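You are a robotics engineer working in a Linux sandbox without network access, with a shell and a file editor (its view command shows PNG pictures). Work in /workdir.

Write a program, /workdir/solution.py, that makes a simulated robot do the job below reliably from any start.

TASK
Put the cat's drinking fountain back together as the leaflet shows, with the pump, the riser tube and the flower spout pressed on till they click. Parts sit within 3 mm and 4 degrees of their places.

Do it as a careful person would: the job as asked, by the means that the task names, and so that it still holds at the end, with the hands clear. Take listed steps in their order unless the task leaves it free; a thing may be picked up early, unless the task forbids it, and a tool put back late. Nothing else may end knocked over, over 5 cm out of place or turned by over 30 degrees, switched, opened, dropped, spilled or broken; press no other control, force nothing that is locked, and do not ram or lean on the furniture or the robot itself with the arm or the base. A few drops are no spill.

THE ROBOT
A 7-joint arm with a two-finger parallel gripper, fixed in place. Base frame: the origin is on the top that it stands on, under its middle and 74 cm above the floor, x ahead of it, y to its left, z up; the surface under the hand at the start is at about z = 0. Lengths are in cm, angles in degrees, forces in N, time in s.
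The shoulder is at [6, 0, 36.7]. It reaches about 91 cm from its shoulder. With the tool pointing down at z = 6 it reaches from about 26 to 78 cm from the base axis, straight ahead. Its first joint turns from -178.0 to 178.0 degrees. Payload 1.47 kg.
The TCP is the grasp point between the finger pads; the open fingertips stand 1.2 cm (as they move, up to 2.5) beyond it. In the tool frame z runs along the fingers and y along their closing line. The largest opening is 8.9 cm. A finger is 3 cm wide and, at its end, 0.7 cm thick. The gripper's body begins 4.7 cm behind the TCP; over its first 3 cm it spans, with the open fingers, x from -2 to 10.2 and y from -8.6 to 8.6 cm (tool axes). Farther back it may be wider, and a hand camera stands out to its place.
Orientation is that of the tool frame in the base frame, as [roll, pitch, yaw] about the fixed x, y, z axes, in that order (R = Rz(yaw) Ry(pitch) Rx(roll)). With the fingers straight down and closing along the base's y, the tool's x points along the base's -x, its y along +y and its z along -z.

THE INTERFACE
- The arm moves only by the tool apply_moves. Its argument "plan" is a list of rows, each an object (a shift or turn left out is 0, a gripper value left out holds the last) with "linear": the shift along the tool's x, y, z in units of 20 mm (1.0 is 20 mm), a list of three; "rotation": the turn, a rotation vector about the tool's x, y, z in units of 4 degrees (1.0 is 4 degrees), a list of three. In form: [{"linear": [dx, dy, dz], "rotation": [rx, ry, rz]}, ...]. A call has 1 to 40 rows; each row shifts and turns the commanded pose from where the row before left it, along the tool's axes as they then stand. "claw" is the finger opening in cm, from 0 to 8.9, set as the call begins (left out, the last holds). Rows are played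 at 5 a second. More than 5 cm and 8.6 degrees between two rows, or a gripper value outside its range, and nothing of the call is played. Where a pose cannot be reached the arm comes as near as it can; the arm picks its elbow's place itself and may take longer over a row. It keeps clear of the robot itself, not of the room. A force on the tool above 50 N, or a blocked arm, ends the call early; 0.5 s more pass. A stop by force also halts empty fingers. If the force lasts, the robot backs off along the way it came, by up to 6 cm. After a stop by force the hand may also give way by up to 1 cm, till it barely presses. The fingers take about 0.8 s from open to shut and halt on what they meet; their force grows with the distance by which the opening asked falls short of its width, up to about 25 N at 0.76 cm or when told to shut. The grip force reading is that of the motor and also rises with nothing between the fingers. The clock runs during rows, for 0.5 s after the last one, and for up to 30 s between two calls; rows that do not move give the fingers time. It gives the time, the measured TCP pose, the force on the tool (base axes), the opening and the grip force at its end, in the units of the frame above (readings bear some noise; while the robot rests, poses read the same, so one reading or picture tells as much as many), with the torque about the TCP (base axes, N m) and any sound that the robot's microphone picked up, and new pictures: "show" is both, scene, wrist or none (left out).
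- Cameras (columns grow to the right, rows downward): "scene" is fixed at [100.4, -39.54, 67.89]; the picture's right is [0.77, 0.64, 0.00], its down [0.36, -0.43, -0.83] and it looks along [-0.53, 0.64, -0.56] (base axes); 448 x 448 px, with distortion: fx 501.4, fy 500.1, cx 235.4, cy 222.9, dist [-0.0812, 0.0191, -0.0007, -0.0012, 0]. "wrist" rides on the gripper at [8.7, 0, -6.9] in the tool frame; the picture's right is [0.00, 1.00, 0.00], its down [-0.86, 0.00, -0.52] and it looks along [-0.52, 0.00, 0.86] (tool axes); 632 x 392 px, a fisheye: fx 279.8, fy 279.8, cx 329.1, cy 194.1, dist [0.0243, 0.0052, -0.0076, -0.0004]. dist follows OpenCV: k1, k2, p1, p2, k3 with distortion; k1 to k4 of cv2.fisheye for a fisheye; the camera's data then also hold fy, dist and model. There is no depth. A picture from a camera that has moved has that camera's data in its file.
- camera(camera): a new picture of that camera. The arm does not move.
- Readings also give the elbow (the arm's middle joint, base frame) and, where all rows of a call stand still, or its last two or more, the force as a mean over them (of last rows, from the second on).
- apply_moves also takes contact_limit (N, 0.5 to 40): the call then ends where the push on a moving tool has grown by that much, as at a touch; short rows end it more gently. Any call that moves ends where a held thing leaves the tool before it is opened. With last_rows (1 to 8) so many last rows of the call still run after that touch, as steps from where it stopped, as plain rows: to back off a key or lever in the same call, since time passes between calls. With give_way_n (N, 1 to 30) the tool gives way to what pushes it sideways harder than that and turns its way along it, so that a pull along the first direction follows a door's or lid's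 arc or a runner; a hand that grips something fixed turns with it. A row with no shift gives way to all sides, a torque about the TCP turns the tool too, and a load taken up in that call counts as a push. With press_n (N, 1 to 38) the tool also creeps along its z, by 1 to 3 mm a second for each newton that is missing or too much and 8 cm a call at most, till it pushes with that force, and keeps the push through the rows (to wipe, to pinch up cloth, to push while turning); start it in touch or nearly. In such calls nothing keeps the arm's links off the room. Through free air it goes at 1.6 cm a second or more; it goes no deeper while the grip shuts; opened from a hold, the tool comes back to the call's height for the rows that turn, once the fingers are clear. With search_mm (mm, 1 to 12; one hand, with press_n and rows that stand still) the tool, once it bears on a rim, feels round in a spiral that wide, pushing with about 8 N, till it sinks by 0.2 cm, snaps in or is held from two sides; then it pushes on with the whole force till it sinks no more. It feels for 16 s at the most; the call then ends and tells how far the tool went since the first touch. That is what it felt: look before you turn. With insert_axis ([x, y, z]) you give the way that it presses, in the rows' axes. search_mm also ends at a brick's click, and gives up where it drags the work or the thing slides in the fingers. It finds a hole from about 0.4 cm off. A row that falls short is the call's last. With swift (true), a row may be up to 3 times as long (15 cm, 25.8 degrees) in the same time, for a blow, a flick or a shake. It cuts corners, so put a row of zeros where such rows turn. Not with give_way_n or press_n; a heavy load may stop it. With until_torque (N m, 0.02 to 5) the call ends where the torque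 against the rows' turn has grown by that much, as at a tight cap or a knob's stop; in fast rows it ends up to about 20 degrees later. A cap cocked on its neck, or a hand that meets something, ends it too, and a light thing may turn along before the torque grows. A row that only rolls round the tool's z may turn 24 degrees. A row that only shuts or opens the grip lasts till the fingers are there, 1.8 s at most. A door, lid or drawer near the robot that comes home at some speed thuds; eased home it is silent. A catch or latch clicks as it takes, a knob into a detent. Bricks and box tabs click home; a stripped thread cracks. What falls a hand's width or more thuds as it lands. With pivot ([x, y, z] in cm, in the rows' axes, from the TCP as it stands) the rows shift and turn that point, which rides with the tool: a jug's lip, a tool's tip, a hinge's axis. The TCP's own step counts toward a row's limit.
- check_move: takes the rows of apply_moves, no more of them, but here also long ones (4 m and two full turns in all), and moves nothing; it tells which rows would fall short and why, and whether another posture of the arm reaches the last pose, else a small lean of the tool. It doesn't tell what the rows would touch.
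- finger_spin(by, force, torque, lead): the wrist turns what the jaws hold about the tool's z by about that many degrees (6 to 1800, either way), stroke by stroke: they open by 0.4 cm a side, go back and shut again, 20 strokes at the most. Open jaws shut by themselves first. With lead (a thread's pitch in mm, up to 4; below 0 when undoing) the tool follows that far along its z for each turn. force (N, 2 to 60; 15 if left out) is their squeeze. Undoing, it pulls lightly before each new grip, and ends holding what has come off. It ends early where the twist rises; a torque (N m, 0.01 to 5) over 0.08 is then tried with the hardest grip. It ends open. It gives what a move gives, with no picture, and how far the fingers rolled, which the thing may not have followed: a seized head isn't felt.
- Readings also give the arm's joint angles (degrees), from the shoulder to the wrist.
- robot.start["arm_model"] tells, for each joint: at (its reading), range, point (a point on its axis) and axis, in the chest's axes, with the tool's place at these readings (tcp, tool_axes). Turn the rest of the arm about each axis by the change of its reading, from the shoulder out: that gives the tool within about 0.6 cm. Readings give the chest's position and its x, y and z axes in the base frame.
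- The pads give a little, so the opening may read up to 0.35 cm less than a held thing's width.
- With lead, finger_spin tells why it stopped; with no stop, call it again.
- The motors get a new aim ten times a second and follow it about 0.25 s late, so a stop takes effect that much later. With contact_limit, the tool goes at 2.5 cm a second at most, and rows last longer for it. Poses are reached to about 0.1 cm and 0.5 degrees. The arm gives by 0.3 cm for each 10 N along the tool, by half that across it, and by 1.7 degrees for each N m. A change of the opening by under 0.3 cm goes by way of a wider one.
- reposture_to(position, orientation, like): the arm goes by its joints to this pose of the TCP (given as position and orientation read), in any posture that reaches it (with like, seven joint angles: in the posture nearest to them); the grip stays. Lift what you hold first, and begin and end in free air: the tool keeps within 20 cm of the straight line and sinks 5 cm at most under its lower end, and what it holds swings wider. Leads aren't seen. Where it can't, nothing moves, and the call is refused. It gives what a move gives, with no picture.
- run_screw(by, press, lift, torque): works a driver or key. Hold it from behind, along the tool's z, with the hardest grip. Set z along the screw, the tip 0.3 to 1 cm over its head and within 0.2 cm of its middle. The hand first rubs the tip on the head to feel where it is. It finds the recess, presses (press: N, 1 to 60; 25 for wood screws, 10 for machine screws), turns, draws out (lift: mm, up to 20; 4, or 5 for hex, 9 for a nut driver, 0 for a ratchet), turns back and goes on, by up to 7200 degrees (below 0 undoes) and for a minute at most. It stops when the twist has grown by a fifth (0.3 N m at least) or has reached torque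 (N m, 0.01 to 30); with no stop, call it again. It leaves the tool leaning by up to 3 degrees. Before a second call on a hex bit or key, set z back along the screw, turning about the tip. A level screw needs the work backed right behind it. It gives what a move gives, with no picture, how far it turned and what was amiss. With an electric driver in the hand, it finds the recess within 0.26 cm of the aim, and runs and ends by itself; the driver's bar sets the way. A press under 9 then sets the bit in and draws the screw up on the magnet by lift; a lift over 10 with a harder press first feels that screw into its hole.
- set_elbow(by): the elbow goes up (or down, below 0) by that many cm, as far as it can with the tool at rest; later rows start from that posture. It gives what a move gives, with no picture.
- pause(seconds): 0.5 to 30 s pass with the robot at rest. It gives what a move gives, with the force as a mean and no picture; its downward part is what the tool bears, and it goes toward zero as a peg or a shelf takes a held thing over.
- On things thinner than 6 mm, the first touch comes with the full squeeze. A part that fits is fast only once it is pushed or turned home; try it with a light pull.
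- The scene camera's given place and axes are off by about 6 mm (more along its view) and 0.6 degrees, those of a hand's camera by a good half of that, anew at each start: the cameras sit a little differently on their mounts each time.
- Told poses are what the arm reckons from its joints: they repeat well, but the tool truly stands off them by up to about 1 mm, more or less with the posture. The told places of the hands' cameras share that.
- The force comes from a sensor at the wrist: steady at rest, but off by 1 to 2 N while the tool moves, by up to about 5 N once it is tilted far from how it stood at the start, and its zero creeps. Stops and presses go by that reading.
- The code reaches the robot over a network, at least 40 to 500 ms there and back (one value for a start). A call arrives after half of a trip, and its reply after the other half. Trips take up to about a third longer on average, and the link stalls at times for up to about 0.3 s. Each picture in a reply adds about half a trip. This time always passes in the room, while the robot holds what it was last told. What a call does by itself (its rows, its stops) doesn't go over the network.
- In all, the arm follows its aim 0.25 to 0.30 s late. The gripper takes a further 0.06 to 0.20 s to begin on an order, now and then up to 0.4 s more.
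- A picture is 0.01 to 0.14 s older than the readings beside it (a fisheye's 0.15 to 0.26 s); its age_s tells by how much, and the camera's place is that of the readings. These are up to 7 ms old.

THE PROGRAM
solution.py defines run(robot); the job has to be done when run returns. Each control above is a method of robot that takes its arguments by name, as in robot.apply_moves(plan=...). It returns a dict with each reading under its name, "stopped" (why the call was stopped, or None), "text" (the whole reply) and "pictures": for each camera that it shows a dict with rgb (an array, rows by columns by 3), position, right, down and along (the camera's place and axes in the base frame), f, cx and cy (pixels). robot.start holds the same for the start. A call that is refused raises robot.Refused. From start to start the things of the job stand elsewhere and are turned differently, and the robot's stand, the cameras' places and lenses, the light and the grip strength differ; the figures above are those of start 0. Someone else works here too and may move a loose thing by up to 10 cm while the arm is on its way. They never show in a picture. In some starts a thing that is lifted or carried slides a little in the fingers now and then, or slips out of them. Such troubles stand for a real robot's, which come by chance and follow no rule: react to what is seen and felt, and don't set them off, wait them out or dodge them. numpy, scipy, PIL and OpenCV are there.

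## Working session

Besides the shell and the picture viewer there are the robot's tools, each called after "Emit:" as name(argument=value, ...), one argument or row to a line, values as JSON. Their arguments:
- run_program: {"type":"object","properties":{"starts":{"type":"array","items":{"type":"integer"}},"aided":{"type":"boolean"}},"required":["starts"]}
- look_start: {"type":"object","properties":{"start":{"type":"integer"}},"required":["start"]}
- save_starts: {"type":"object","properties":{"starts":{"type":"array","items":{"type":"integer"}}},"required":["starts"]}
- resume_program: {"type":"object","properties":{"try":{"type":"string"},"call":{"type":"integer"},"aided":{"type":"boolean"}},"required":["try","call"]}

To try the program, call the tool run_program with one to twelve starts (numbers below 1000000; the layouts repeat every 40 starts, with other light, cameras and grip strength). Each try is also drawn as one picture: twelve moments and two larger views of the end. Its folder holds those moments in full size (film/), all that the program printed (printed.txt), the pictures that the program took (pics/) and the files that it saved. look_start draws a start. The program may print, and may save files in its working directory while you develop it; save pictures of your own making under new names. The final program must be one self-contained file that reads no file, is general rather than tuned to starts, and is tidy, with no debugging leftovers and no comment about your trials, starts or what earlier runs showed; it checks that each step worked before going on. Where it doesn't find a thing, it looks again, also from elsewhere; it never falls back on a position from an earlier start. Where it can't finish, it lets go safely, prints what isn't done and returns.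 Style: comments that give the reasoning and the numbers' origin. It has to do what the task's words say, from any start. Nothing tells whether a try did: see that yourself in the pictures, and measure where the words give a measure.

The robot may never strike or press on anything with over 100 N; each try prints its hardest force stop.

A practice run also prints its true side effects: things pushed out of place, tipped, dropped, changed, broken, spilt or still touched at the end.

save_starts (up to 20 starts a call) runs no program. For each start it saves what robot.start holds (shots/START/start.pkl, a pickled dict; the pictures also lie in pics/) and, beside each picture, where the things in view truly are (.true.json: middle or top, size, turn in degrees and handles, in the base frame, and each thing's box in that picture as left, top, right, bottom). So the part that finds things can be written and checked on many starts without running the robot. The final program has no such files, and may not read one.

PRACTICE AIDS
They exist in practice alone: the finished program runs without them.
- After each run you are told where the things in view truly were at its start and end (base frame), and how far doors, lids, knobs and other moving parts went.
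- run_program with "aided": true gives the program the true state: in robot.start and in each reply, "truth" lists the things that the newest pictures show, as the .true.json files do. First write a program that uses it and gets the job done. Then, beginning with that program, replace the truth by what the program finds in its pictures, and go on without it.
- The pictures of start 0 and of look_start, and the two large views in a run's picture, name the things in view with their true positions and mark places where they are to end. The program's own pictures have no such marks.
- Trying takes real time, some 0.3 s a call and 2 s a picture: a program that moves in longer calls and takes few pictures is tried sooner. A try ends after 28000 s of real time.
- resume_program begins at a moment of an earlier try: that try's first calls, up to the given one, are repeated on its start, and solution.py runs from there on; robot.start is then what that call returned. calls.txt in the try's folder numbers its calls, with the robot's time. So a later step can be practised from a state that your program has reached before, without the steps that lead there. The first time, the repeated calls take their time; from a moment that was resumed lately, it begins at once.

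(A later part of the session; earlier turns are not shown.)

```bash
cd /workdir; cat src/3_edges.py src/4_arm.py
```

```text
# ---------------------------------------------------------------- placing things by their edges
# A curve is an array of three layers: points, directions along it and outward directions.

def ring(radius, z, facing=0.0, span=360.0, count=40, x=0.0):
    angles = np.radians(facing + span * ((np.arange(count) + 0.5) / count - 0.5))
    out = np.column_stack([np.cos(angles), np.sin(angles), np.zeros(count)])
    return np.array([radius * out + [x, 0, z], np.cross(UP, out), out])


def line(a, b, out, count=8):
    a, b = np.array(a, float), np.array(b, float)
    points = a + np.linspace(0.12, 0.88, count)[:, None] * (b - a)
    return np.array([points, np.tile((b - a) / np.linalg.norm(b - a), (count, 1)), np.tile(out, (count, 1))])


def repeated(curve, times):
    return np.hstack([curve @ turn(360 * k / times * UP).T for k in range(times)])


def flanks(eye, radius, low, high):
    """The two sides of an upright cylinder as the eye sees them."""
    spread = np.degrees(np.arccos(min(radius / max(np.hypot(*eye[:2]), 1e-6), 1)))
    outs = [heading(bearing(eye) + side * spread) for side in (-1, 1)]
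    return np.hstack([line(radius * out + low * UP, radius * out + high * UP, out) for out in outs])


def box_outline(eye, half_x, half_y, low, high):
    """The edges of a box that part a face which the eye sees from one which it does not."""
    half, middle = np.array([half_x, half_y, (high - low) / 2]), (high + low) / 2 * UP
    axes, curves = np.eye(3), []
    for i, a, b in product(range(3), (-1, 1), (-1, 1)):
        first, second = a * axes[(i + 1) % 3], b * axes[(i + 2) % 3]
        if ((eye - middle - half * first) @ first > 0.6) != ((eye - middle - half * second) @ second > 0.6):
            centre = middle + half * (first + second)
            curves.append(line(centre - half * axes[i], centre + half * axes[i], first + second))
    return np.hstack(curves)


class Edge(NamedTuple):
    curve: np.ndarray
    channel: str
    sign: int            # 1 if the channel rises outward, or is highest on a stripe
    stripe: bool = False
    fine: bool = False   # easily confused, so only used once the fit is near
    behind: str = ""     # "wood" or "grey", if it only shows against that


def edges_of(name, eye):
    """What a thing shows to an eye at this place in its frame."""
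    near, far = bearing(eye), bearing(eye) + 180
    elevation = float(np.degrees(np.arctan2(eye[2] - 2, np.hypot(*eye[:2]))))
    if name.startswith("basin"):
        bore = Edge(ring(0.35, 10.6, count=14), "light", 1, fine=True)
        if name == "basin with lid":
            return [Edge(ring(8.57, 7.46, count=60), "cool", -1), bore]
        rim = [Edge(ring(8.0, 7.22, far, 330, 66), "cool", 1), Edge(ring(8.45, 7.2, far, 200), "cool", -1)]
        if name == "basin with tube":
            return rim + [bore]
        bars = [line([x, -1.9, 1.37], [x, 1.9, 1.37], [1, 0, 0]) for x in (-2.2, 2.2, 4.38)]
        bars += [line([-2.2, y, 1.37], [4.38, y, 1.37], [0, 1, 0], 14) for y in (-1.9, 1.9)]
        return rim + [Edge(np.hstack(bars), "cool", 1, stripe=True, fine=True)]
    if name == "pump":
        outlet = [Edge(ring(0.26, 3.93, count=10), "light", 1, fine=True)] * (elevation > 25)
        outlet += [Edge(np.hstack([flanks(eye, 0.45, 3.3, 3.9), ring(0.45, 3.9, far, 120, 4)]), "light", 1,
                        fine=True)] * (abs(elevation) < 20)
        return [Edge(box_outline(eye, 1.922, 1.631, 0.138, 2.935), "light", 1)] + outlet
    if name == "foam":
        return [Edge(box_outline(eye, 0.85, 1.646, 0.0, 2.762), "cool", -1)]
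    if name == "tube":
        foot = ring(1.05, 0.02, near if eye[2] > 0 else far, 150, 12)
        outline = np.hstack([flanks(eye, 0.8, 1.2, 6.0), foot])
        if elevation < 35:
            outline = np.hstack([outline, flanks(eye, 0.57, 6.3, 7.0), ring(0.5, 7.0, far if eye[2] > 7 else near, 150, 6)])
            return [Edge(outline, "cool", -1, behind="wood"), Edge(outline, "light", -1, behind="grey")]
        return [Edge(outline, "cool", -1, behind="wood"), Edge(foot, "light", -1, behind="grey"),
                Edge(ring(0.35, 7.0, count=14), "light", 1, fine=True)]
    if name == "carrier":
        slots = repeated(line([2.6, 0, 0.34], [6.4, 0, 0.34], [0, 1, 0], 3), 24)
        return [Edge(ring(7.70, 1.47, count=60), "cool", -1, behind="wood"),
                Edge(ring(0.865, 2.02, count=16), "light", 1, fine=True),
                Edge(slots, "light", -1, stripe=True, fine=True)]
    if name == "filter":
        spokes = repeated(line([2.4, 0, 1.02], [6.6, 0, 1.02], [0, 1, 0], 5), 6)
        return [Edge(ring(6.96, 0.84, far, 240), "cool", -1, behind="wood"),
                Edge(ring(6.98, 0.42, near, 100, 20), "cool", -1, behind="wood"),
                Edge(ring(6.96, 0.84, far, 240), "light", 1, behind="grey"),
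                Edge(ring(1.957, 2.32, far, 160, 14), "green", -1, fine=True),
                Edge(ring(1.544, 2.32, count=20), "light", 1, fine=True),
                Edge(spokes, "green", 1, stripe=True, fine=True)]
    if name == "lid":
        dots = repeated(ring(0.18, 0.83, count=3, x=6.79), 24)
        return [Edge(ring(8.57, 0.76, count=60), "cool", -1),
                Edge(ring(0.862, 2.72, count=16), "light", 1, fine=True), Edge(dots, "light", 1, fine=True)]
    petals = repeated(ring(0.75, 1.75, span=90, count=5, x=1.59), 8)
    petals[0, petals[2] @ (eye - 1.6 * UP) * np.sign(elevation) > 2, 2] = 1.45   # where their lower edge is the outline
    if elevation > 0:
        middle = np.hstack([ring(0.95, 2.03, near, 200, 14), ring(0.77, 2.55, far, 100, 8)])
    else:
        middle = np.hstack([ring(0.82, 1.38, near, 200, 14), ring(0.91, 0, far, 100, 8)])
        petals[0] -= 0.1 * UP   # their round rim shows lower from below
    return [Edge(middle, "yellow", -1), Edge(petals, "cool", -1, fine=True, behind="wood")]


def measure(view, pose, edge, window):
    """Looks across a curve for its edge, within a window of pixels. Gives the points in view,
    how each moves in the picture when it moves in space, the edge's offset, and its strength."""
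    points, along, out = pose.of(edge.curve[0]), edge.curve[1] @ pose.R.T, edge.curve[2] @ pose.R.T
    pixels = view.project(points)
    slopes = np.stack([view.project(points + 0.01 * axis) - pixels for axis in np.eye(3)], -1) / 0.01
    tangent = np.einsum("nij,nj->ni", slopes, along)
    tangent /= np.linalg.norm(tangent, axis=1, keepdims=True) + 1e-9
    normal = tangent[:, ::-1] * [-1, 1]
    normal *= np.sign(np.einsum("ni,nij,nj->n", normal, slopes, out))[:, None]
    steps = np.arange(-window - 3, window + 3.1, 0.5)
    path = pixels[:, None] + steps[:, None] * normal[:, None]
    profile = sum(view.sample(view.channels[edge.channel], path + k * tangent[:, None]) for k in (-1, 0, 1)) / 3
    if edge.stripe:
        response = -6 * gaussian_filter1d(profile, 2.4, order=2)
    else:
        response = 2 * gaussian_filter1d(profile, 1.3, order=1)
    clear = view.sees(path)
    response = (edge.sign * response * clear)[:, 5:-5]
    best = response[:, 1:-1].argmax(1) + 1
    before, peak, after = (response[np.arange(len(best)), best + k] for k in (-1, 0, 1))
    offset = steps[best + 5] + 0.25 * np.clip((before - after) / (before - 2 * peak + after - 1e-9), -1, 1)
    strength = peak * (peak >= before) * (peak >= after)
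    seen = clear[:, len(steps) // 2]
    return points[seen], np.einsum("ni,nij->nj", normal, slopes)[seen], offset[seen], strength[seen]


class Fit(NamedTuple):
    pose: Pose
    support: float       # the share of the edges in view that lie within a pixel or 0.07 cm of their place
    mount: np.ndarray


# How far a fit may go from its guess: shifts along and turns about three axes.
ON_LEVEL = (3, 3, 0, 0, 0, 30)
GOOD_FIT, SURE_FIT = 0.6, 0.8
WIDE, NARROW = (14, 10, 7, 4, 3, 2), (4, 3, 2)


def fit(views, name, guess, freedom=ON_LEVEL, windows=NARROW, about=None, behind="wood", mount_freedom=0.0):
    """Moves a thing, and if asked the camera's mount, till its edges lie on those in the views.
    The freedom is meant in the frame 'about', by default a level one at the thing."""
    about = about or Pose(guess.p)
    scale = np.r_[freedom, np.full(6, mount_freedom)]
    state, pose, support = np.zeros(12), guess, 0.0
    mount = views[0].mount
    for window in windows:
        rows, offsets, strengths = [], [], []
        for view in views:
            for edge in edges_of(name, pose.inverse().of(view.camera.p)):
                if (edge.fine and window > 4) or edge.behind not in ("", behind):
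                    continue
                points, slope, offset, strength = measure(view, pose, edge, window)
                rows.append(np.hstack([slope @ about.R, np.radians(np.cross(points - about.of(state[:3]), slope)) @ about.R,
                                       -slope @ view.camera.R,
                                       -np.radians(np.cross(points - view.camera.p, slope)) @ view.camera.R]))
                offsets.append(offset)
                strengths.append(strength)
        if sum(map(len, offsets)) < 10:
            return Fit(guess, 0.0, mount)
        rows, offsets = np.vstack(rows), np.concatenate(offsets)
        tolerance = np.maximum(0.07 * np.linalg.norm(rows[:, :3], axis=1), 1)
        rows = rows * scale
        trust = ramp(np.concatenate(strengths), 1, 3)   # the pictures' grain gives about 1
        # Weighted least squares; the weights shut out stray edges more and more.
        step, so_far = np.zeros(12), state / np.maximum(scale, 1e-9)
        for spread in np.geomspace(window / 2, max(window / 8, 0.35), 5):
            weight = trust / (1 + ((offsets - rows @ step) / spread) ** 2) ** 2 / (2 * spread) ** 2
            step = np.linalg.solve(rows.T * weight @ rows + np.eye(12), rows.T * weight @ offsets - so_far)
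        state += step * scale
        pose = about @ Pose(state[:3], turn(state[3:6])) @ about.inverse() @ guess
        support = float(np.mean(trust * (np.abs(offsets - rows @ step) < tolerance)))
        if mount_freedom:
            for view in views:
                view.set_mount(mount + state[6:])
    return Fit(pose, support, mount + state[6:])


# The turn after which a thing looks the same again, and the step in which its turn is sought.
PERIODS = {"basin": (360, 8), "basin with tube": (1, 1), "basin with lid": (1, 1),
           "pump": (180, 20), "foam": (180, 20), "tube": (1, 1),
           "carrier": (15, 3), "filter": (60, 5), "lid": (15, 2.5), "flower": (45, 15)}


def locate(views, name, point, z=0.0):
    """The fit of an upright thing that stands within about a centimetre of the point."""
    period, step = PERIODS[name]
    windows = WIDE
    if name not in ("pump", "foam"):   # round things can be centred before their turn is known
        point, windows = fit(views, name, upright(point, 0, z), (3, 3, 0, 0, 0, 0), WIDE[:3]).pose.p, NARROW
    fits = [fit(views, name, upright(point, yaw, z), windows=windows) for yaw in np.arange(0, period, step)]
    return fit(views, name, max(fits, key=lambda found: found.support).pose)


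# ---------------------------------------------------------------- the arm

SHOULDER = np.array([6.0, 0.0, 36.7])
UPPER_ARM, FOREARM = 29.77, 35.12        # from the arm model
WRIST_BACK, WRIST_ASIDE = 24.68, 7.6     # the wrist's middle, from the TCP
MOST_SPIN = 140                          # the last joint ends at 175; the rest is left for the elbow's swing


def azimuth(point):
    return bearing(point - SHOULDER)


def tool_axes(yaw, pitch=0.0):
    """Fingers down with the camera toward the yaw, then swung toward it about the closing line."""
    return turn(yaw * UP) @ np.diag([1.0, -1.0, -1.0]) @ turn([0, pitch, 0])


def tool_yaw(tool):
    return bearing(tool.R[:, 1]) + 90


def spin_of(tool):
    """The tool's yaw against the arm's direction, which the last joint has to make."""
    return wrap(tool_yaw(tool) - azimuth(tool.p))


def backed(tool, distance):
    return tool.shifted(-distance * tool.R[:, 2])


def wrist_of(tool):
    """The wrist's middle as seen from the shoulder, with the elbow up."""
    along, out = tool.R[:, 2], heading(azimuth(tool.p))
    aside = out - along * (out @ along)
    return tool.p - WRIST_BACK * along - WRIST_ASIDE * aside / np.linalg.norm(aside) - SHOULDER


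def in_reach(tool):
    """A first guess, which check_move has to confirm. A low wrist needs more room from the robot's stand."""
    wrist = wrist_of(tool)
    return (np.linalg.norm(wrist) < UPPER_ARM + FOREARM - 0.4 and abs(spin_of(tool)) <= MOST_SPIN
            and np.linalg.norm(wrist) > 14.5 and (wrist[2] > -18 or np.hypot(*wrist[:2]) > 22))


def route(start, end, height, dip=0.0):
    """Poses up to a height, round the arm's base and down. A dip cuts the arc toward the base."""
    def polar(tool):
        return np.array([azimuth(tool.p), apart(tool.p, SHOULDER), spin_of(tool)])

    first, last = polar(start), polar(end)
    leans = [turn(-tool_yaw(tool) * UP) @ tool.R for tool in (start, end)]
    swing = turn_of(leans[0].T @ leans[1])
    size = max(apart(start.p, end.p) / 2.5, abs(last[0] + last[2] - first[0] - first[2]) / 7.5,
               np.linalg.norm(swing) / 5, 1)
    poses = []
    for t in np.linspace(0, 1, int(np.ceil(size)) + 1):
        angle, radius, spin = first + t * (last - first)
        radius = max(radius - dip * np.sin(np.pi * t), min(first[1], last[1], 28))
        poses.append(Pose(at_height(SHOULDER + radius * heading(angle), height),
                          turn((angle + spin) * UP) @ leans[0] @ turn(t * swing)))
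    return poses + [end]


def between(start, poses, step, angle=8.0):
    """The poses with enough between them that no step is longer than asked."""
    filled = []
    for end in poses:
        shift, swing = end.p - start.p, turn_of(start.R.T @ end.R)
        count = int(np.ceil(max(np.linalg.norm(shift) / step, np.linalg.norm(swing) / angle) - 1e-6))
        filled += [Pose(start.p + shift * k / count, start.R @ turn(swing * k / count)) for k in range(1, count + 1)]
        start = end
    return filled


def rows_of(start, poses):
    steps = [a.inverse() @ b for a, b in zip([start] + poses, poses)]
    return [{"linear": (step.p / 2).tolist(), "rotation": (turn_of(step.R) / 4).tolist()} for step in steps]


class Retry(Exception):
    """A step did not work out and has to be done anew."""


class Arm:
    """Rows add to the commanded pose, which the robot does not tell; 'aim' keeps track of it."""

    def __init__(self, robot):
        self.robot = robot
        self.clicks = 0    # snaps heard, less the pops of something coming loose again
        self.held_gap = 0  # the opening at which the fingers took hold of something
        self._read(robot.start)
        self.aim = self.pose

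    def _listen(self, reply):
        heard = " ".join(row for row in reply["text"].split("\n") if row.startswith("heard"))
        self.clicks += heard.count("snap") - heard.count("pop")
        return reply

    def _read(self, reply):
        angles = Rotation.from_euler("xyz", reply["orientation"], degrees=True)
        self.pose = Pose(np.array(reply["position"], float), angles.as_matrix())
        self.gap, self.joints = reply["finger_gap"], reply["joint angles"]
        self.force = np.array(reply["contact_force"], float)
        self.stopped = self._listen(reply)["stopped"]

    def _came_to(self, goal):
        """The tool stands off its command by chance, up to 0.1 cm, so the command most likely
        lies between the goal and the tool. A larger miss means that the command has changed."""
        shift, swing = goal.p - self.pose.p, turn_of(self.pose.R.T @ goal.R)
        miss = max(np.linalg.norm(shift), np.linalg.norm(swing) / 4)
        share = 0.5 if miss < 0.25 and not self.stopped else 0.0
        self.aim = Pose(self.pose.p + share * shift, self.pose.R @ turn(share * swing))
        if self.gap < self.held_gap - 0.6:
            self.held_gap = 0
            raise Retry("the part slipped out of the fingers")
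        return miss < 0.7 and not self.stopped

    def follow(self, poses, step=3.0, **options):
        """Goes through the poses; tells whether it came to the last one."""
        # The arm lags by 0.3 s and a picture by 0.25 s, so each move ends with two still rows.
        rows = rows_of(self.aim, between(self.aim, poses, step) + 2 * poses[-1:])
        for first in range(0, len(rows), 40):
            self._read(self.robot.apply_moves(plan=rows[first:first + 40], **options))
            if self.stopped:
                break
        return self._came_to(poses[-1])

    def move(self, pose, step=3.0, **options):
        return self.follow([pose], step, **options)

    def creep(self, *poses):
        """A slow move that ends at a touch. The force reads up to 2 N wrong in motion, and up to
        5 N more as the tool tilts."""
        tilting = max(np.linalg.norm(pose.R[:, 2] - self.aim.R[:, 2]) for pose in poses)
        return self.follow(list(poses), 0.5, contact_limit=float(4 + 5 * min(tilting, 1)))

    def press(self, pose, force=4):
        """At 0.75 cm a second, the arm's lag adds only some 5 N to the force before it stops."""
        return self.move(pose, 0.15, contact_limit=force)

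    def feel_in(self):
        """The robot's own spiral search, for a part that sticks on a slope instead of sliding down it."""
        self._read(self.robot.apply_moves(plan=[{}] * 3, press_n=8, search_mm=3))
        if self.force[2] > 4:   # it may end still pressing, and the arm has then given by 0.24 cm
            self._read(self.robot.apply_moves(plan=[{"linear": [0, 0, -0.12]}]))
        self._came_to(self.pose)

    def can(self, poses):
        poses = poses[::-(len(poses) // 40 + 1)][::-1]
        return not poses or "would fall short" not in self.robot.check_move(plan=rows_of(self.aim, poses))["text"]

    def grip(self, opening, holds=True):
        self._read(self.robot.apply_moves(plan=[{}], claw=round(float(opening), 2)))
        self.held_gap = self.gap if holds and not opening else 0

    def raise_elbow(self):
        """Turns let the elbow swing aside, which uses up the last joint's range."""
        if abs(self.joints[2]) > 40:
            self._read(self.robot.set_elbow(by=30))
            self._came_to(self.aim)

    def reposture(self, tool):
        """Goes to a pose with the fingers down, in the posture that has the elbow straight up."""
        wrist = wrist_of(tool)
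        span = np.linalg.norm(wrist)

        def angle(a, b, opposite):
            return np.degrees(np.arccos(np.clip((a * a + b * b - opposite ** 2) / (2 * a * b), -1, 1)))

        # At zero, the upper arm leans 10.2 degrees forward and the forearm 12.7 back.
        shoulder = np.degrees(np.arccos(wrist[2] / span)) - angle(UPPER_ARM, span, FOREARM) - 10.2
        elbow = 202.9 - angle(UPPER_ARM, FOREARM, span)
        like = [azimuth(tool.p), shoulder, 0, elbow, 0, 180 - shoulder - elbow, -spin_of(tool)]
        angles = Rotation.from_matrix(tool.R).as_euler("xyz", degrees=True)
        try:
            self._read(self.robot.reposture_to(position=tool.p.tolist(), orientation=angles.tolist(),
                                               like=[float(joint) for joint in like]))
        except self.robot.Refused:
            return False
        return self._came_to(tool)

    def picture(self, camera="wrist"):
        return self._listen(self.robot.camera(camera=camera))["pictures"][camera]
```

```bash
cd /workdir; cat src/5_table.py
```

```text
# ---------------------------------------------------------------- the parts, and how to hold them

class Part(NamedTuple):
    rings: tuple           # its body, as rings round its axis: inner and outer radius, low and high end
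    width: float = 0.0     # between the fingers
    tip: float = 0.0       # how high on it the fingertips stand, clear of any disc below
    seat: tuple = ()       # its place in the basin's frame
    entry: float = 0.0     # how far above its seat it first meets what guides it
    clicks: bool = False
    depth: float = 0.0     # for a box, its size along the fingers' width

    @property
    def radius(self):
        return max(outer for _, outer, _, _ in self.rings)

    @property
    def height(self):
        return max(high for _, _, _, high in self.rings)

    @property
    def middle(self):
        return self.height / 2 * UP

    @property
    def disc(self):
        return self.radius > 5


# In the leaflet's order.
PARTS = {
    "pump": Part(((0, 2.6, 0, 2.95), (0, 0.45, 2.95, 3.9)), 3.4, 1.3, (0, 0, 0.6), 0.8, clicks=True, depth=4.0),
    "foam": Part(((0, 1.9, 0, 2.8),), 3.4, 1.4, (3.31, 0, 0.6), 3.0, depth=1.8),
    "tube": Part(((0, 1.05, 0, 0.3), (0, 0.8, 0.3, 6.2), (0, 0.57, 6.2, 7.0)), 1.56, 3.5, (0, 0, 3.6), 0.9, clicks=True),
    "carrier": Part(((0, 7.8, 0, 0.4), (7.4, 7.8, 0, 1.5), (0, 1.5, 0, 2.0)), 3.0, 0.65, (0, 0, 4.2), 6.4),
    "filter": Part(((0, 7.0, 0, 1.0), (0, 1.95, 0, 2.3)), 3.9, 1.25, (0, 0, 4.5), 6.1),
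    "lid": Part(((0, 8.6, 0, 1.4), (0, 1.4, 0, 2.7)), 2.75, 1.75, (0, 0, 6.7), 3.9),
    "flower": Part(((0, 0.95, 0, 2.7), (0, 2.3, 1.45, 1.75)), 4.5, 0.5, (0, 0, 9.8), 0.8, clicks=True),
}
SHAPES = {"basin": Part(((0, 8.5, 0, 0.6), (7.4, 8.5, 0, 7.2))), **PARTS}
OPEN_BY = 2.0      # how much wider than a part the fingers come down
LOOK_FROM = 9.0    # from how far back the hand first looks at a part that it is to take
BITE = 1.0         # how far the fingertips reach past the point that they grip


def box_points(x, y, z, step=2.0):
    """Points on the faces of a box with these ranges."""
    ticks = [np.linspace(low, high, int(np.ceil((high - low) / step)) + 1) for low, high in (x, y, z)]
    points = np.array(list(product(*ticks)))
    return points[((points == points.min(0)) | (points == points.max(0))).any(1)]


# Behind the fingers: the palm, the camera on its bracket, a box on the other side, and the wrist.
HAND = np.vstack([box_points((-2.5, 2.5), (-5.5, 5.5), (-9, -4.7)), box_points((2.5, 11.2), (-4, 4), (-10, -4.7)),
                  box_points((-5.4, -2.5), (-4, 4), (-12, -7), 3)]
                 + [ring(4.8, z, count=12)[0] for z in range(-26, -9, 3)])


@cache
def finger_points(gap):
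    return np.vstack([(block + np.roll(block, shift, 0)) / 2 for block in finger_blocks(gap) for shift in (0, 1, 4)])


def hand_points(gap):
    return np.vstack([HAND, finger_points(gap)])


@cache
def part_points(name):
    part = SHAPES[name]
    points = [ring(radius, z, count=int(3 * radius) + 8)[0]
              for _, outer, low, high in part.rings[bool(part.depth):]
              for radius in np.arange(outer, 0, -2) for z in np.linspace(low, high, int(high - low) + 2)]
    if part.depth:
        points.append(box_points((-part.depth / 2, part.depth / 2), (-part.width / 2, part.width / 2),
                                 part.rings[0][2:], 1))
    return np.vstack(points)


def resting(name, axes):
    """A part with these axes, with its middle over the origin and its lowest point on the table."""
    return Pose(-at_height(axes @ PARTS[name].middle, (part_points(name) @ axes[2]).min()), axes)


def stands(pose):
    """Whether a part is known to stand upright on the table."""
    return pose.tilt < 0.01 and abs(pose.p[2]) < 0.01


# The ways other than upright in which a part rests on a flat top, as turns about its x and y.
RESTS = {"pump": ((90, 0), (0, 90), (144, 0), (0, 148)), "foam": ((90, 0), (0, 90)), "tube": ((0, 93),),
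         "flower": ((0, 45), (0, 158), (0, 180))}


def locate_fallen(views, name, middle, behind):
    """The fit of a part whose middle is near a point, however it is turned. One that rests on the
    table has only three freedoms and is the surer find, so that is tried first."""
    part, (period, step) = PARTS[name], PERIODS[name]
    pixels_per_cm = np.mean([view.focal[0] / np.linalg.norm(view.camera.p - middle) for view in views])
    wide = [max(round(pixels_per_cm * part.radius ** 0.3 * size), 3) for size in (1.2, 0.8, 0.5, 0.3)]

    def best_from(guesses, freedom):
        def settle(pose, windows):
            return fit(views, name, pose, freedom, windows, Pose(pose.of(part.middle)), behind)

        def best(fits):
            return sorted(fits, key=lambda found: -found.support)

        spins = [0] if part.depth else np.arange(0, period, step)
        fits = best(settle(guess, wide) for guess in guesses)[:6]
        fits = best(settle(found.pose @ upright((0, 0), spin), NARROW) for found in fits for spin in spins)
        return settle(fits[0].pose, NARROW)

    yaws = range(0, 360, 45 if part.disc else 24)
    rests = [resting(name, turn([*tilt, 0])) for tilt in ((0, 0), *RESTS.get(name, ()))]
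    found = best_from([upright(middle, yaw) @ rest for rest in rests for yaw in yaws], (1, 1, 0, 0, 0, 15))
    if found.support < SURE_FIT or behind == "grey":
        tilts = product((20, 40) if part.disc else (30, 60, 90, 120, 150, 180), (0, 90) if part.depth else (0,))
        turns = [turn(yaw * UP) @ turn(tilt * heading(side)) for tilt, side in [(0, 0), *tilts] for yaw in yaws]
        free = best_from([Pose(middle - R @ part.middle, R) for R in turns], (1, 1, 1, 15, 15, 15))
        if free.support > found.support + 0.08 and free.pose.of(part_points(name))[:, 2].min() > -0.4:
            found = free
    if name == "foam" and found.pose.tilt > 100:   # it has no top or bottom
        return found._replace(pose=found.pose @ Pose(2 * part.middle, turn([180, 0, 0])))
    return found


class Grasp(NamedTuple):
    tool: Pose             # in the part's frame
    width: float
    slack: float           # by how much the fingers may shut farther than the width
    direct: bool           # whether the part can go into the basin when held like this
    stood: bool = True     # whether the part stood upright on the table
    rest: Pose = None      # how it is set down if it cannot go in

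    @property
    def detour(self):
        """A measure of the work that is left before the part can go in."""
        return 0 if self.direct else 8 + self.rest.tilt / 3


def square_grasps(name, pose):
    """Grasps with the part's axis between the pads. A leaning hand reaches farther out and in and
    can stand up a part that lies, but it cannot go into the basin."""
    part = PARTS[name]
    for yaw, pitch in product(range(0, 360, 90 if part.depth else 15), range(-180, 180, 10)):
        across = bool(part.depth and yaw % 180)
        width, direct = part.depth if across else part.width, stands(pose) and not across and pitch == 0
        tip = 0.9 if part.depth and not direct else part.tip
        axes = tool_axes(yaw, pitch)
        tool = Pose((tip + BITE) * UP - (fingertip(width) - BITE) * axes[:, 2], axes)
        if part.disc:
            tool = tool.shifted((tip - tool.of(finger_points(width))[:, 2].min()) * UP)
        yield Grasp(tool, width, 0.4, direct)


def rough_grasps(name, pose):
    """Grasps round a small part's middle however it lies, only good for getting it out of a corner."""
    part = PARTS[name]
    for yaw, pitch, ahead in product(range(0, 360, 15), (0, -20, 20), (0, -1, 1)):
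        axes = pose.R.T @ tool_axes(yaw, pitch)
        points = (part_points(name) - part.middle) @ axes
        sides = points[np.abs(points[:, 0] - ahead) < 1.7, 1]
        width = round(np.ptp(sides), 1)
        if width + OPEN_BY <= 8.9:
            place = [ahead, sides.min() + width / 2, BITE - fingertip(width)]
            yield Grasp(Pose(part.middle + axes @ place, axes), width, width - 1, False)


def landing(name, grasp, pose):
    """How a part that lay in this pose is set down: as upright as the hand's room above the table allows."""
    closing = grasp.tool.R[:, 1]
    if abs(closing[2]) < 0.01:
        # The hand swings by about 90 degrees at most, so what lies upside down goes onto its side first.
        for tilt in (0, 80, -80, 86, -86) if pose.tilt > 110 else (0,):
            rest = resting(name, turn(tilt * closing))
            tool = rest @ grasp.tool
            if tool.tilt > 113 and tool.of(HAND)[:, 2].min() > 0.7 and tool.of(finger_points(grasp.width))[:, 2].min() > 0.05:
                return rest
    return resting(name, pose.R)


# ---------------------------------------------------------------- room for the hand

# The plate of the robot's own stand, which overhangs the table: its lowest and highest corner.
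STAND = np.array([[-13.5, -12.3, 7.0], [14.2, 21.7, 10.2]])


def distance_outside(beyond):
    """The signed distance to a shape, from how far a point lies beyond it along each axis."""
    return np.linalg.norm(np.maximum(beyond, 0), axis=-1) + np.minimum(beyond.max(-1), 0)


def off_ring(points, inner, outer, low, high):
    radius = np.hypot(points[:, 0], points[:, 1])
    return distance_outside(np.column_stack([np.maximum(radius - outer, inner - radius if inner else -99),
                                             np.maximum(points[:, 2] - high, low - points[:, 2])]))


class Table:
    """Where the things stand and where bare wood was seen. Whatever is neither (the leaflet,
    a plant, the wall) is taken to be tall."""
    REACH = 110

    def __init__(self):
        self.things, self.plant = {}, None
        self.xy = np.moveaxis(np.indices((2 * self.REACH + 1,) * 2), 0, -1) - self.REACH
        self.bare = ((self.xy >= STAND[0, :2]) & (self.xy <= STAND[1, :2])).all(-1)
        self.room = np.zeros(self.bare.shape)

    def note(self, views):
        chart = Chart(views, (0, 0), self.REACH, 1.0)
        self.bare |= chart.layer("wood", 0)[0] > 0.5
        if self.plant is None:
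            self.plant = next(iter(chart.candidates(LOOKS["plant"])), None)
        for name, pose in self.things.items():
            self.bare |= np.linalg.norm(self.xy - pose.p[:2], axis=-1) < SHAPES[name].radius + 1
        # Thin strips are shadows and ground hidden behind the parts.
        tall = binary_opening(~self.bare, np.ones((5, 5)), border_value=1)
        self.room = distance_transform_edt(~tall) - distance_transform_edt(tall)

    def block(self, point):
        """Something unseen stands here."""
        self.room = np.minimum(self.room, np.linalg.norm(self.xy - point[:2], axis=-1) - 3)

    def room_at(self, points):
        cells = np.clip(np.round(points[..., :2]).astype(int) + self.REACH, 0, 2 * self.REACH)
        return self.room[cells[..., 0], cells[..., 1]]

    def clearance(self, poses, body, but=None):
        """The least distance from a body in these poses to anything but the table's top."""
        points = np.vstack([pose.of(body) for pose in poses])
        # The leaflet leans back by 0.5 cm for each cm of height, and the plant ends at 34 cm.
        gaps = [np.maximum(self.room_at(points) + 0.35 * points[:, 2], points[:, 2] - 34),
                distance_outside(np.maximum(STAND[0] - points, points - STAND[1]))]
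        if self.plant is not None:
            # Its crown overhangs the wood by far: 15 cm in radius, and its place is unsure by 1.5.
            gaps.append(off_ring(points - self.plant, 0, 16.5, 19, 34))
        for name, pose in self.things.items():
            if name != but:
                own = pose.inverse().of(points)
                gaps += [off_ring(own, *shape) for shape in SHAPES[name].rings]
        return float(np.min(gaps))

    def ways(self, start, end, body):
        """Routes on which the body keeps 2 cm from everything, or as much as at its ends, the lowest
        first. After them come those that pass closer."""
        wanted = min(2.0, self.clearance([start, end], body)) - 0.2
        chord = (1 - np.cos(np.radians(azimuth(end.p) - azimuth(start.p)) / 2)) * apart(end.p, SHOULDER)
        heights = [max(start.p[2], end.p[2]) + more for more in (0, 3, 6, 10, 15, 22)]
        if start.p[2] < end.p[2]:
            heights.insert(1, start.p[2])   # the way out from under something
        close = []
        for height, dip in product(heights, (chord, 0, chord + 12) if chord > 1 else (chord, 12)):
            poses = between(start, route(start, end, height, dip), 3)
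            gap = self.clearance([start] + poses, body)
            if gap >= wanted:
                yield poses
            elif gap > min(wanted, 0) - 0.3:
                close.append((gap, poses))
        yield from (poses for _, poses in sorted(close, key=lambda entry: -round(entry[0], 1)))

    def viewpoints(self, point, distance):
        """Up to four poses of the hand in which its camera sees a point from very different sides."""
        options, chosen = [], []
        for pitch, spin in product((0, 30, 60), range(-135, 136, 45)):
            axes = tool_axes(azimuth(point) + spin, pitch)
            sight = axes @ CAMERA_MOUNT.R[:, 2]
            tool = Pose(point - distance * sight - axes @ CAMERA_MOUNT.p, axes)
            if in_reach(tool) and self.clearance([tool], hand_points(8.9)) > 2:
                options.append((sight, tool))
        while options and len(chosen) < 4:
            # A leaning hand only pays where the upright one gives no new side.
            sight, tool = max(options, key=lambda option: option[1].tilt / 200 + min(
                [np.linalg.norm(option[0] - other) for other, _ in chosen], default=0))
            chosen.append((sight, tool))
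            options = [option for option in options if option[0] @ sight < 0.95]
        return [tool for _, tool in chosen]

    def grasps(self, name, pose, kind=square_grasps):
        """The grasps of a kind that the hand has room for, the best first."""
        found = []
        for grasp in kind(name, pose):
            tool, fingers = pose @ grasp.tool, finger_points(grasp.width + OPEN_BY)
            if abs(tool.R[2, 1]) > 0.45 or tool.tilt < 115 or not (in_reach(tool) and in_reach(backed(tool, LOOK_FROM))):
                continue
            # The fingers stay above the table, and above whatever else a fallen part lies on.
            lowest = tool.of(finger_points(grasp.width))[:, 2].min()
            lift = max(0.25 - lowest, 0)
            while not stands(pose) and lift < 1.5 and self.clearance([tool.shifted(lift * UP)], fingers, name) < 0.3:
                lift += 0.2
            if lowest + lift > tool.of((fingertip(grasp.width) - BITE) * UP)[2] - 0.3:
                continue
            tool = tool.shifted(lift * UP)
            grasp = grasp._replace(tool=pose.inverse() @ tool)
            approach = [backed(tool, back) for back in (0, 2, 4, 6, LOOK_FROM)]
            gap = min(self.clearance(approach, np.vstack([HAND, fingers]), name), tool.of(HAND)[:, 2].min() - 0.5)
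            if gap >= 0.3:
                crowding = 3 * max(2.5 - gap, 0) + 0.5 * max(5 - self.room_at(approach[-1].of(HAND)).min(), 0)
                awkward = (180 - tool.tilt) / 10 + 10 * abs(tool.R[2, 1]) + abs(spin_of(tool)) / 100
                grasp = grasp._replace(stood=stands(pose), rest=landing(name, grasp, pose))
                found.append((crowding + awkward + grasp.detour, grasp))
        return [grasp for _, grasp in sorted(found, key=lambda entry: entry[0])]

    def free_spots(self, name, near):
        """Places with room all round for the part and the fingers. Best are those that are near, roomy
        enough for a part that tips over, and in the middle of the arm's reach."""
        spots = np.array([at_height(SHOULDER + radius * heading(angle), 0)
                          for radius in range(25, 66, 3) for angle in np.arange(-120, 120, 170 / radius)])
        room = np.minimum(self.room_at(spots) - 2, distance_outside(np.maximum(STAND[0] - spots, spots - STAND[1])[:, :2]))
        for other, pose in self.things.items():
            room = np.minimum(room, np.linalg.norm((spots - pose.p)[:, :2], axis=1) - SHAPES[other].radius)
        if self.plant is not None:
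            room = np.minimum(room, np.linalg.norm((spots - self.plant)[:, :2], axis=1) - 14)
        cramped = np.maximum(max(PARTS[name].radius + 2, 8) - room, 0)
        awkward = np.maximum(np.abs(np.linalg.norm((spots - SHOULDER)[:, :2], axis=1) - 43) - 10, 0)
        order = np.argsort(np.linalg.norm((spots - near)[:, :2], axis=1) + 10 * cramped + 2.5 * awkward)
        return [spots[k] for k in order if room[k] > PARTS[name].radius + 0.7]
```

```bash
cd /workdir; sed -n 1,290p src/6_job.py
```

```text
# ---------------------------------------------------------------- the job

class Stuck(Exception):
    """The job cannot go on."""


class NoWay(Retry):
    """The arm cannot get there from its present posture."""


HIGH = 37    # the height at which the fingers pass over the plant and the leaflet
# Where a part that has met a rim is tried next: an even spiral, as dense as the fits' play of 0.07 cm asks.
SEARCH = [0.065 * np.sqrt(k) * heading(137.5 * k) for k in range(22)]
# For each part that clicks: the opening with which the fingers come down on it (astride the pump's
# outlet), the height of its top, and the part that covers it.
PUSHES = (("flower", 0, 12.5, None), ("tube", 0, 10.6, "flower"), ("pump", 2.4, 3.55, "carrier"))


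def within_easy_reach(point):
    return at_height(SHOULDER + np.clip(apart(point, SHOULDER), 32, 58) * heading(azimuth(point)), 0)


class Job:
    def __init__(self, robot):
        self.arm = Arm(robot)
        self.table = Table()
        self.things = self.table.things
        self.mount, self.wood = np.zeros(6), None
        self.basin_known, self.done = False, []
        self.held, self.grasp, self.in_hand = None, None, None   # in_hand: its pose in the tool's frame
        self.spoilt = []                                         # tool poses of grasps that came to nothing
        self.spots_used = []                                     # where the present part has been set down

    # ---- moving

    @property
    def body(self):
        hand = hand_points(self.arm.gap)
        return np.vstack([hand, self.in_hand.of(part_points(self.held))]) if self.held else hand

    def way_to(self, tool, then=()):
        """A route round what is known to stand in the way that the arm can follow, or None."""
        ways = self.table.ways(self.arm.aim, tool, self.body)
        return next((poses for poses in islice(ways, 3) if self.arm.can(poses + between(tool, then, 4))), None)

    def go(self, poses):
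        """Follows a route, slowly where it comes near something."""
        if poses is None:
            raise NoWay("the arm finds no way")
        body = self.body
        for near, stretch in groupby(poses, lambda pose: self.table.clearance([pose], body) < 1.5):
            if not (self.arm.creep(*stretch) if near else self.arm.follow(list(stretch))):
                raise Retry(f"the arm stopped on its way: {self.arm.stopped or 'out of reach'}")
        self.arm.raise_elbow()

    def travel(self, tool):
        self.go(self.way_to(tool))

    def unwind(self, point, spin=0):
        """Goes up, and about over a point into the posture that leaves all joints the most room."""
        arm, point = self.arm, within_easy_reach(point)
        column = [Pose(at_height(arm.aim.p, z), arm.aim.R) for z in np.arange(arm.aim.p[2], HIGH, 3)]
        if self.basin_known and column and self.table.clearance(column, self.body) < 0:
            self.travel(Pose(at_height(point, max(arm.aim.p[2], 20)), tool_axes(azimuth(point) + spin_of(arm.aim))))
        arm.move(Pose(at_height(arm.aim.p, max(HIGH, arm.aim.p[2])), arm.aim.R))
        arm.reposture(Pose(at_height(point, HIGH), tool_axes(azimuth(point) + spin)))

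    def lift_clear(self):
        """Lifts the held part off the table, or out of the basin and off the tube."""
        pose = self.arm.aim @ self.in_hand
        over_basin = self.basin_known and apart(pose.p, self.things["basin"].p) < 8.5 + PARTS[self.held].radius / 2
        rise = (12 if over_basin else 3) - pose.of(part_points(self.held))[:, 2].min()
        if rise > 0:
            self.arm.move(self.arm.aim.shifted(rise * UP), 1)

    def back_off(self):
        """Gets the hand clear after a step that failed."""
        arm = self.arm
        if self.held and arm.held_gap:
            self.lift_clear()
        else:
            self.held = None
            if arm.gap < 1 or arm.held_gap:
                arm.grip(min(arm.gap + OPEN_BY, 8.9))
            arm.move(backed(arm.aim, 6), 1.5)

    # ---- looking

    def look(self):
        view = View(self.arm.picture(), self.arm.gap, self.mount, self.wood)
        self.wood = view.wood if self.wood is None else self.wood
        return view

    def look_from(self, tools):
        """Pictures from those of the poses that the arm gets to, in one sweep of the wrist."""
        views = []
        for tool in sorted(tools, key=spin_of, reverse=bool(spin_of(self.arm.aim) > 0)):
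            with suppress(NoWay):
                self.travel(tool)
                views.append(self.look())
        return views

    def look_round(self, point, height):
        """Pictures all round a point; the camera looks inward past the fingers."""
        return self.look_from([Pose(at_height(point, height), tool_axes(azimuth(point) + spin))
                               for spin in (-135, -45, 45, 135)])

    def overviews(self, hints):
        """Looks round from high above one place after another: the hints, then all the arm's range."""
        self.arm.grip(8.9)
        for count, hint in enumerate(hints + [SHOULDER + 45 * heading(angle) for angle in (0, 45, -45, 90, -90)]):
            point = within_easy_reach(hint)
            if count or not self.basin_known:
                self.unwind(self.things["basin"].p if self.basin_known else point, -135)
            views = self.look_round(point, HIGH)
            if len(views) > 1:
                yield point, views

    def places(self, name, views, middle, reach, count):
        """Where a thing may stand by its colours: in reach, and not where another one is."""
        chart = Chart(views, middle, reach, 0.4 if reach > 20 else 0.25)
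        allowed = np.abs(np.linalg.norm(chart.xy - SHOULDER[:2], axis=-1) - 50) < 40
        for other, pose in self.things.items():
            if other != name:
                allowed &= np.linalg.norm(chart.xy - pose.p[:2], axis=-1) > SHAPES[other].radius
        return chart.candidates(LOOKS[name], allowed, count)

    def spot(self, name, views, middle, reach):
        """Notes a part that stands on the table within reach of a point; tells whether there is one."""
        for point in self.places(name, views, middle, reach, 8):
            found = locate(views, name, point)
            if found.support > GOOD_FIT:
                self.things[name] = found.pose
                return True
        return False

    def spot_parts(self, views, middle):
        for name in sorted(PARTS, key=lambda name: -PARTS[name].radius):
            if name not in self.things:
                self.spot(name, views, middle, 70)

    def backdrop(self, name, point):
        """What a part is seen against: the wood, or the grey of the basin or a disc."""
        return "grey" if any(other != name and SHAPES[other].disc and apart(point, pose.p) < SHAPES[other].radius - 0.5
                             for other, pose in self.things.items()) else "wood"

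    def traces(self, name, views, middle, reach):
        """The points that show a part's colours, however it lies: on the table, then on other things."""
        part, others = PARTS[name], {other: pose for other, pose in self.things.items() if other != name}
        look = [(colour, 0, 0, radius, share) for colour, radius, share in FALLEN_LOOKS[name]]
        # On the table it has wood all round it, once all that is known to be something else is left out.
        bare = views
        for corners in [box_points(*STAND.T, 5)] + [pose.of(part_points(other)) for other, pose in others.items()]:
            bare = [view.without(corners) for view in bare]
        size = max(part.radius, part.height / 2)
        wood = [("wood", 0, size + out, size + out + 1, 0.9) for out in (0.5, 1.5, 2.5)]
        chart = Chart(bare, middle, reach, 0.25)
        yield from chart.candidates(look + wood, self.table.room_at(chart.xy) > 0, 2, lifts=(0.9, 1.5))
        chart = Chart(views, middle, reach, 0.25)
        if not part.disc:
            look = [(AGAINST_GREY.get(colour, colour), *ring) for colour, *ring in look]
        for other, pose in others.items():
            if SHAPES[other].disc or part.disc:
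                away, top = np.linalg.norm(chart.xy - pose.p[:2], axis=-1), pose.p[2] + SHAPES[other].height
                allowed = away < SHAPES[other].radius + (part.radius if part.disc else -1)
                yield from chart.candidates(look, allowed, 3 if other == "basin" else 1, lifts=np.arange(1.3, top + 2.5, 1.2))

    def best_fits(self, name, views, points):
        """The fits of a fallen part at such points, the best first; a sure one ends the search."""
        fits = []
        for point in points:
            fits.append(locate_fallen(views, name, point, self.backdrop(name, point)))
            if fits[-1].support > SURE_FIT:
                break
        return sorted(fits, key=lambda found: -found.support)

    def examine(self, name, point):
        """Looks closely from several sides at what may be a part; notes it and tells if it is one."""
        part = PARTS[name]
        self.arm.grip(8.9)
        views = self.look_from(self.table.viewpoints(point, 19 + part.radius))
        if not views:
            return False
        found = self.best_fits(name, views, chain([point], self.traces(name, views, point, 6 + part.radius)))[0]
        if found.support < 0.5:
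            return False
        self.things[name] = found.pose
        if self.is_seated(name, found.pose):
            self.done.append(name)
        return True

    def find_part(self, name):
        """Finds a part that has fallen or gone, beginning below the hand."""
        for middle, views in self.overviews([self.arm.aim.p, self.things["basin"].p]):
            self.spot_parts(views, middle)
            self.table.note(views)
            poses = [self.things.pop(name)] if name in self.things else []
            if not poses:
                fits = self.best_fits(name, views, self.traces(name, views, middle, 30))
                poses = [found.pose for found in fits[:3] if found.support > 0.3]
            if any(self.examine(name, pose.of(PARTS[name].middle)) for pose in poses):
                return
        raise Stuck(f"the {name} was not found")

    @property
    def stage(self):
        """The name of what there is to see of the basin by now."""
        return "basin with lid" if "lid" in self.done else "basin with tube" if "tube" in self.done else "basin"

    def seat_of(self, name, yaw=0.0):
        return self.things["basin"] @ upright(PARTS[name].seat, yaw, PARTS[name].seat[2])

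    def is_seated(self, name, pose):
        off = self.seat_of(name).inverse() @ pose
        return np.linalg.norm(off.p) < 0.35 and off.tilt < 4

    def place_basin(self, pose):
        self.things["basin"] = pose
        self.things.update({name: self.seat_of(name) for name in self.done})

    def find_basin(self):
        """Finds the basin and the parts. The basin, seen from eight sides, also shows how the
        camera sits on its mount."""
        for name in ["basin"] + self.done:
            self.things.pop(name, None)
        scene = View(self.arm.picture("scene"))
        hints = Chart([scene], (35, 0), 75, 0.5).candidates(LOOKS[self.stage], least=0.02)
        centred = (3, 3, 0, 0, 0, 0)
        for middle, high in self.overviews(hints):
            for point in self.places(self.stage, high, middle, 50, 3):
                for view in high:
                    view.set_mount(self.mount)
                found = fit(high, self.stage, upright(point), centred, (20, 14, 10, 7, 5, 5), mount_freedom=0.4)
                if found.support < GOOD_FIT:
                    continue
                self.mount = found.mount
                self.place_basin(found.pose)
                self.table.note(high + [scene])
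                low = self.look_round(found.pose.p, 15 + 3 * ("tube" in self.done))
                if len(low) < 2:
                    raise NoWay("the hand cannot get over the basin")
                found = fit(high + low, self.stage, found.pose, centred, (10, 7, 5, 5), mount_freedom=0.4)
                found = fit(high + low, self.stage, locate(low, self.stage, found.pose.p).pose,
                            windows=(3, 2, 2, 2), mount_freedom=0.4)
                self.mount = found.mount
                self.place_basin(found.pose)
                self.spot_parts(high, middle)
                self.table.note(high + low)
                self.basin_known = True
                return
        raise Stuck("the basin was not found")

    def check_part(self, name, view):
        """Brings a loose part's pose up to date from a near picture; tells how far it was off."""
        before = self.things[name]
        found = fit([view], name, before, windows=(7, 4, 3, 2), behind=self.backdrop(name, before.p))
        if not stands(before):
            # One picture tells little of a part that lies; the grip will show whether it is there.
            self.things[name] = found.pose if found.support > SURE_FIT else before
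        else:
            self.things[name] = found.pose
            if found.support < SURE_FIT and not self.spot(name, [view], before.p, 14) and found.support < 0.3:
                del self.things[name]
                raise Retry(f"the {name} is no longer where it was")
            now = self.things[name]
            self.things[name] = upright(now.p, before.yaw + wrap(now.yaw - before.yaw, PERIODS[name][0]))
        return apart(self.things[name].p, before.p)

    def check_basin(self, view):
        """Brings the basin's pose up to date. Past a held disc, only enough of it shows to tell
        that it is still there."""
        if self.held:
            view = view.without((self.arm.pose @ self.in_hand).of(1.05 * part_points(self.held)))
        found = fit([view], self.stage, self.things["basin"], (1, 1, 0, 0, 0, 1))
        self.basin_known = found.support > 0.35
        if not self.basin_known:
            raise Retry("the basin is no longer where it was")
        if not self.held or not PARTS[self.held].disc:
            self.place_basin(found.pose)

    def check_hold(self, behind):
        """Brings the held part's pose in the hand up to date, and gives the picture. A part slides
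        straight down; only a disc is large enough to show more than that in one picture."""
        view, pose = self.look(), self.arm.pose @ self.in_hand
        freedom = (0.1, 0.1, 0.3, 1, 1, 1) if PARTS[self.held].disc else (0, 0, 0.3, 0, 0, 0)
        fits = [fit([view], self.held, pose.shifted(-slide * UP), freedom, behind=behind)
                for slide in (0, 0.3, 0.6, 0.9)]
        best = max(found.support for found in fits)
```

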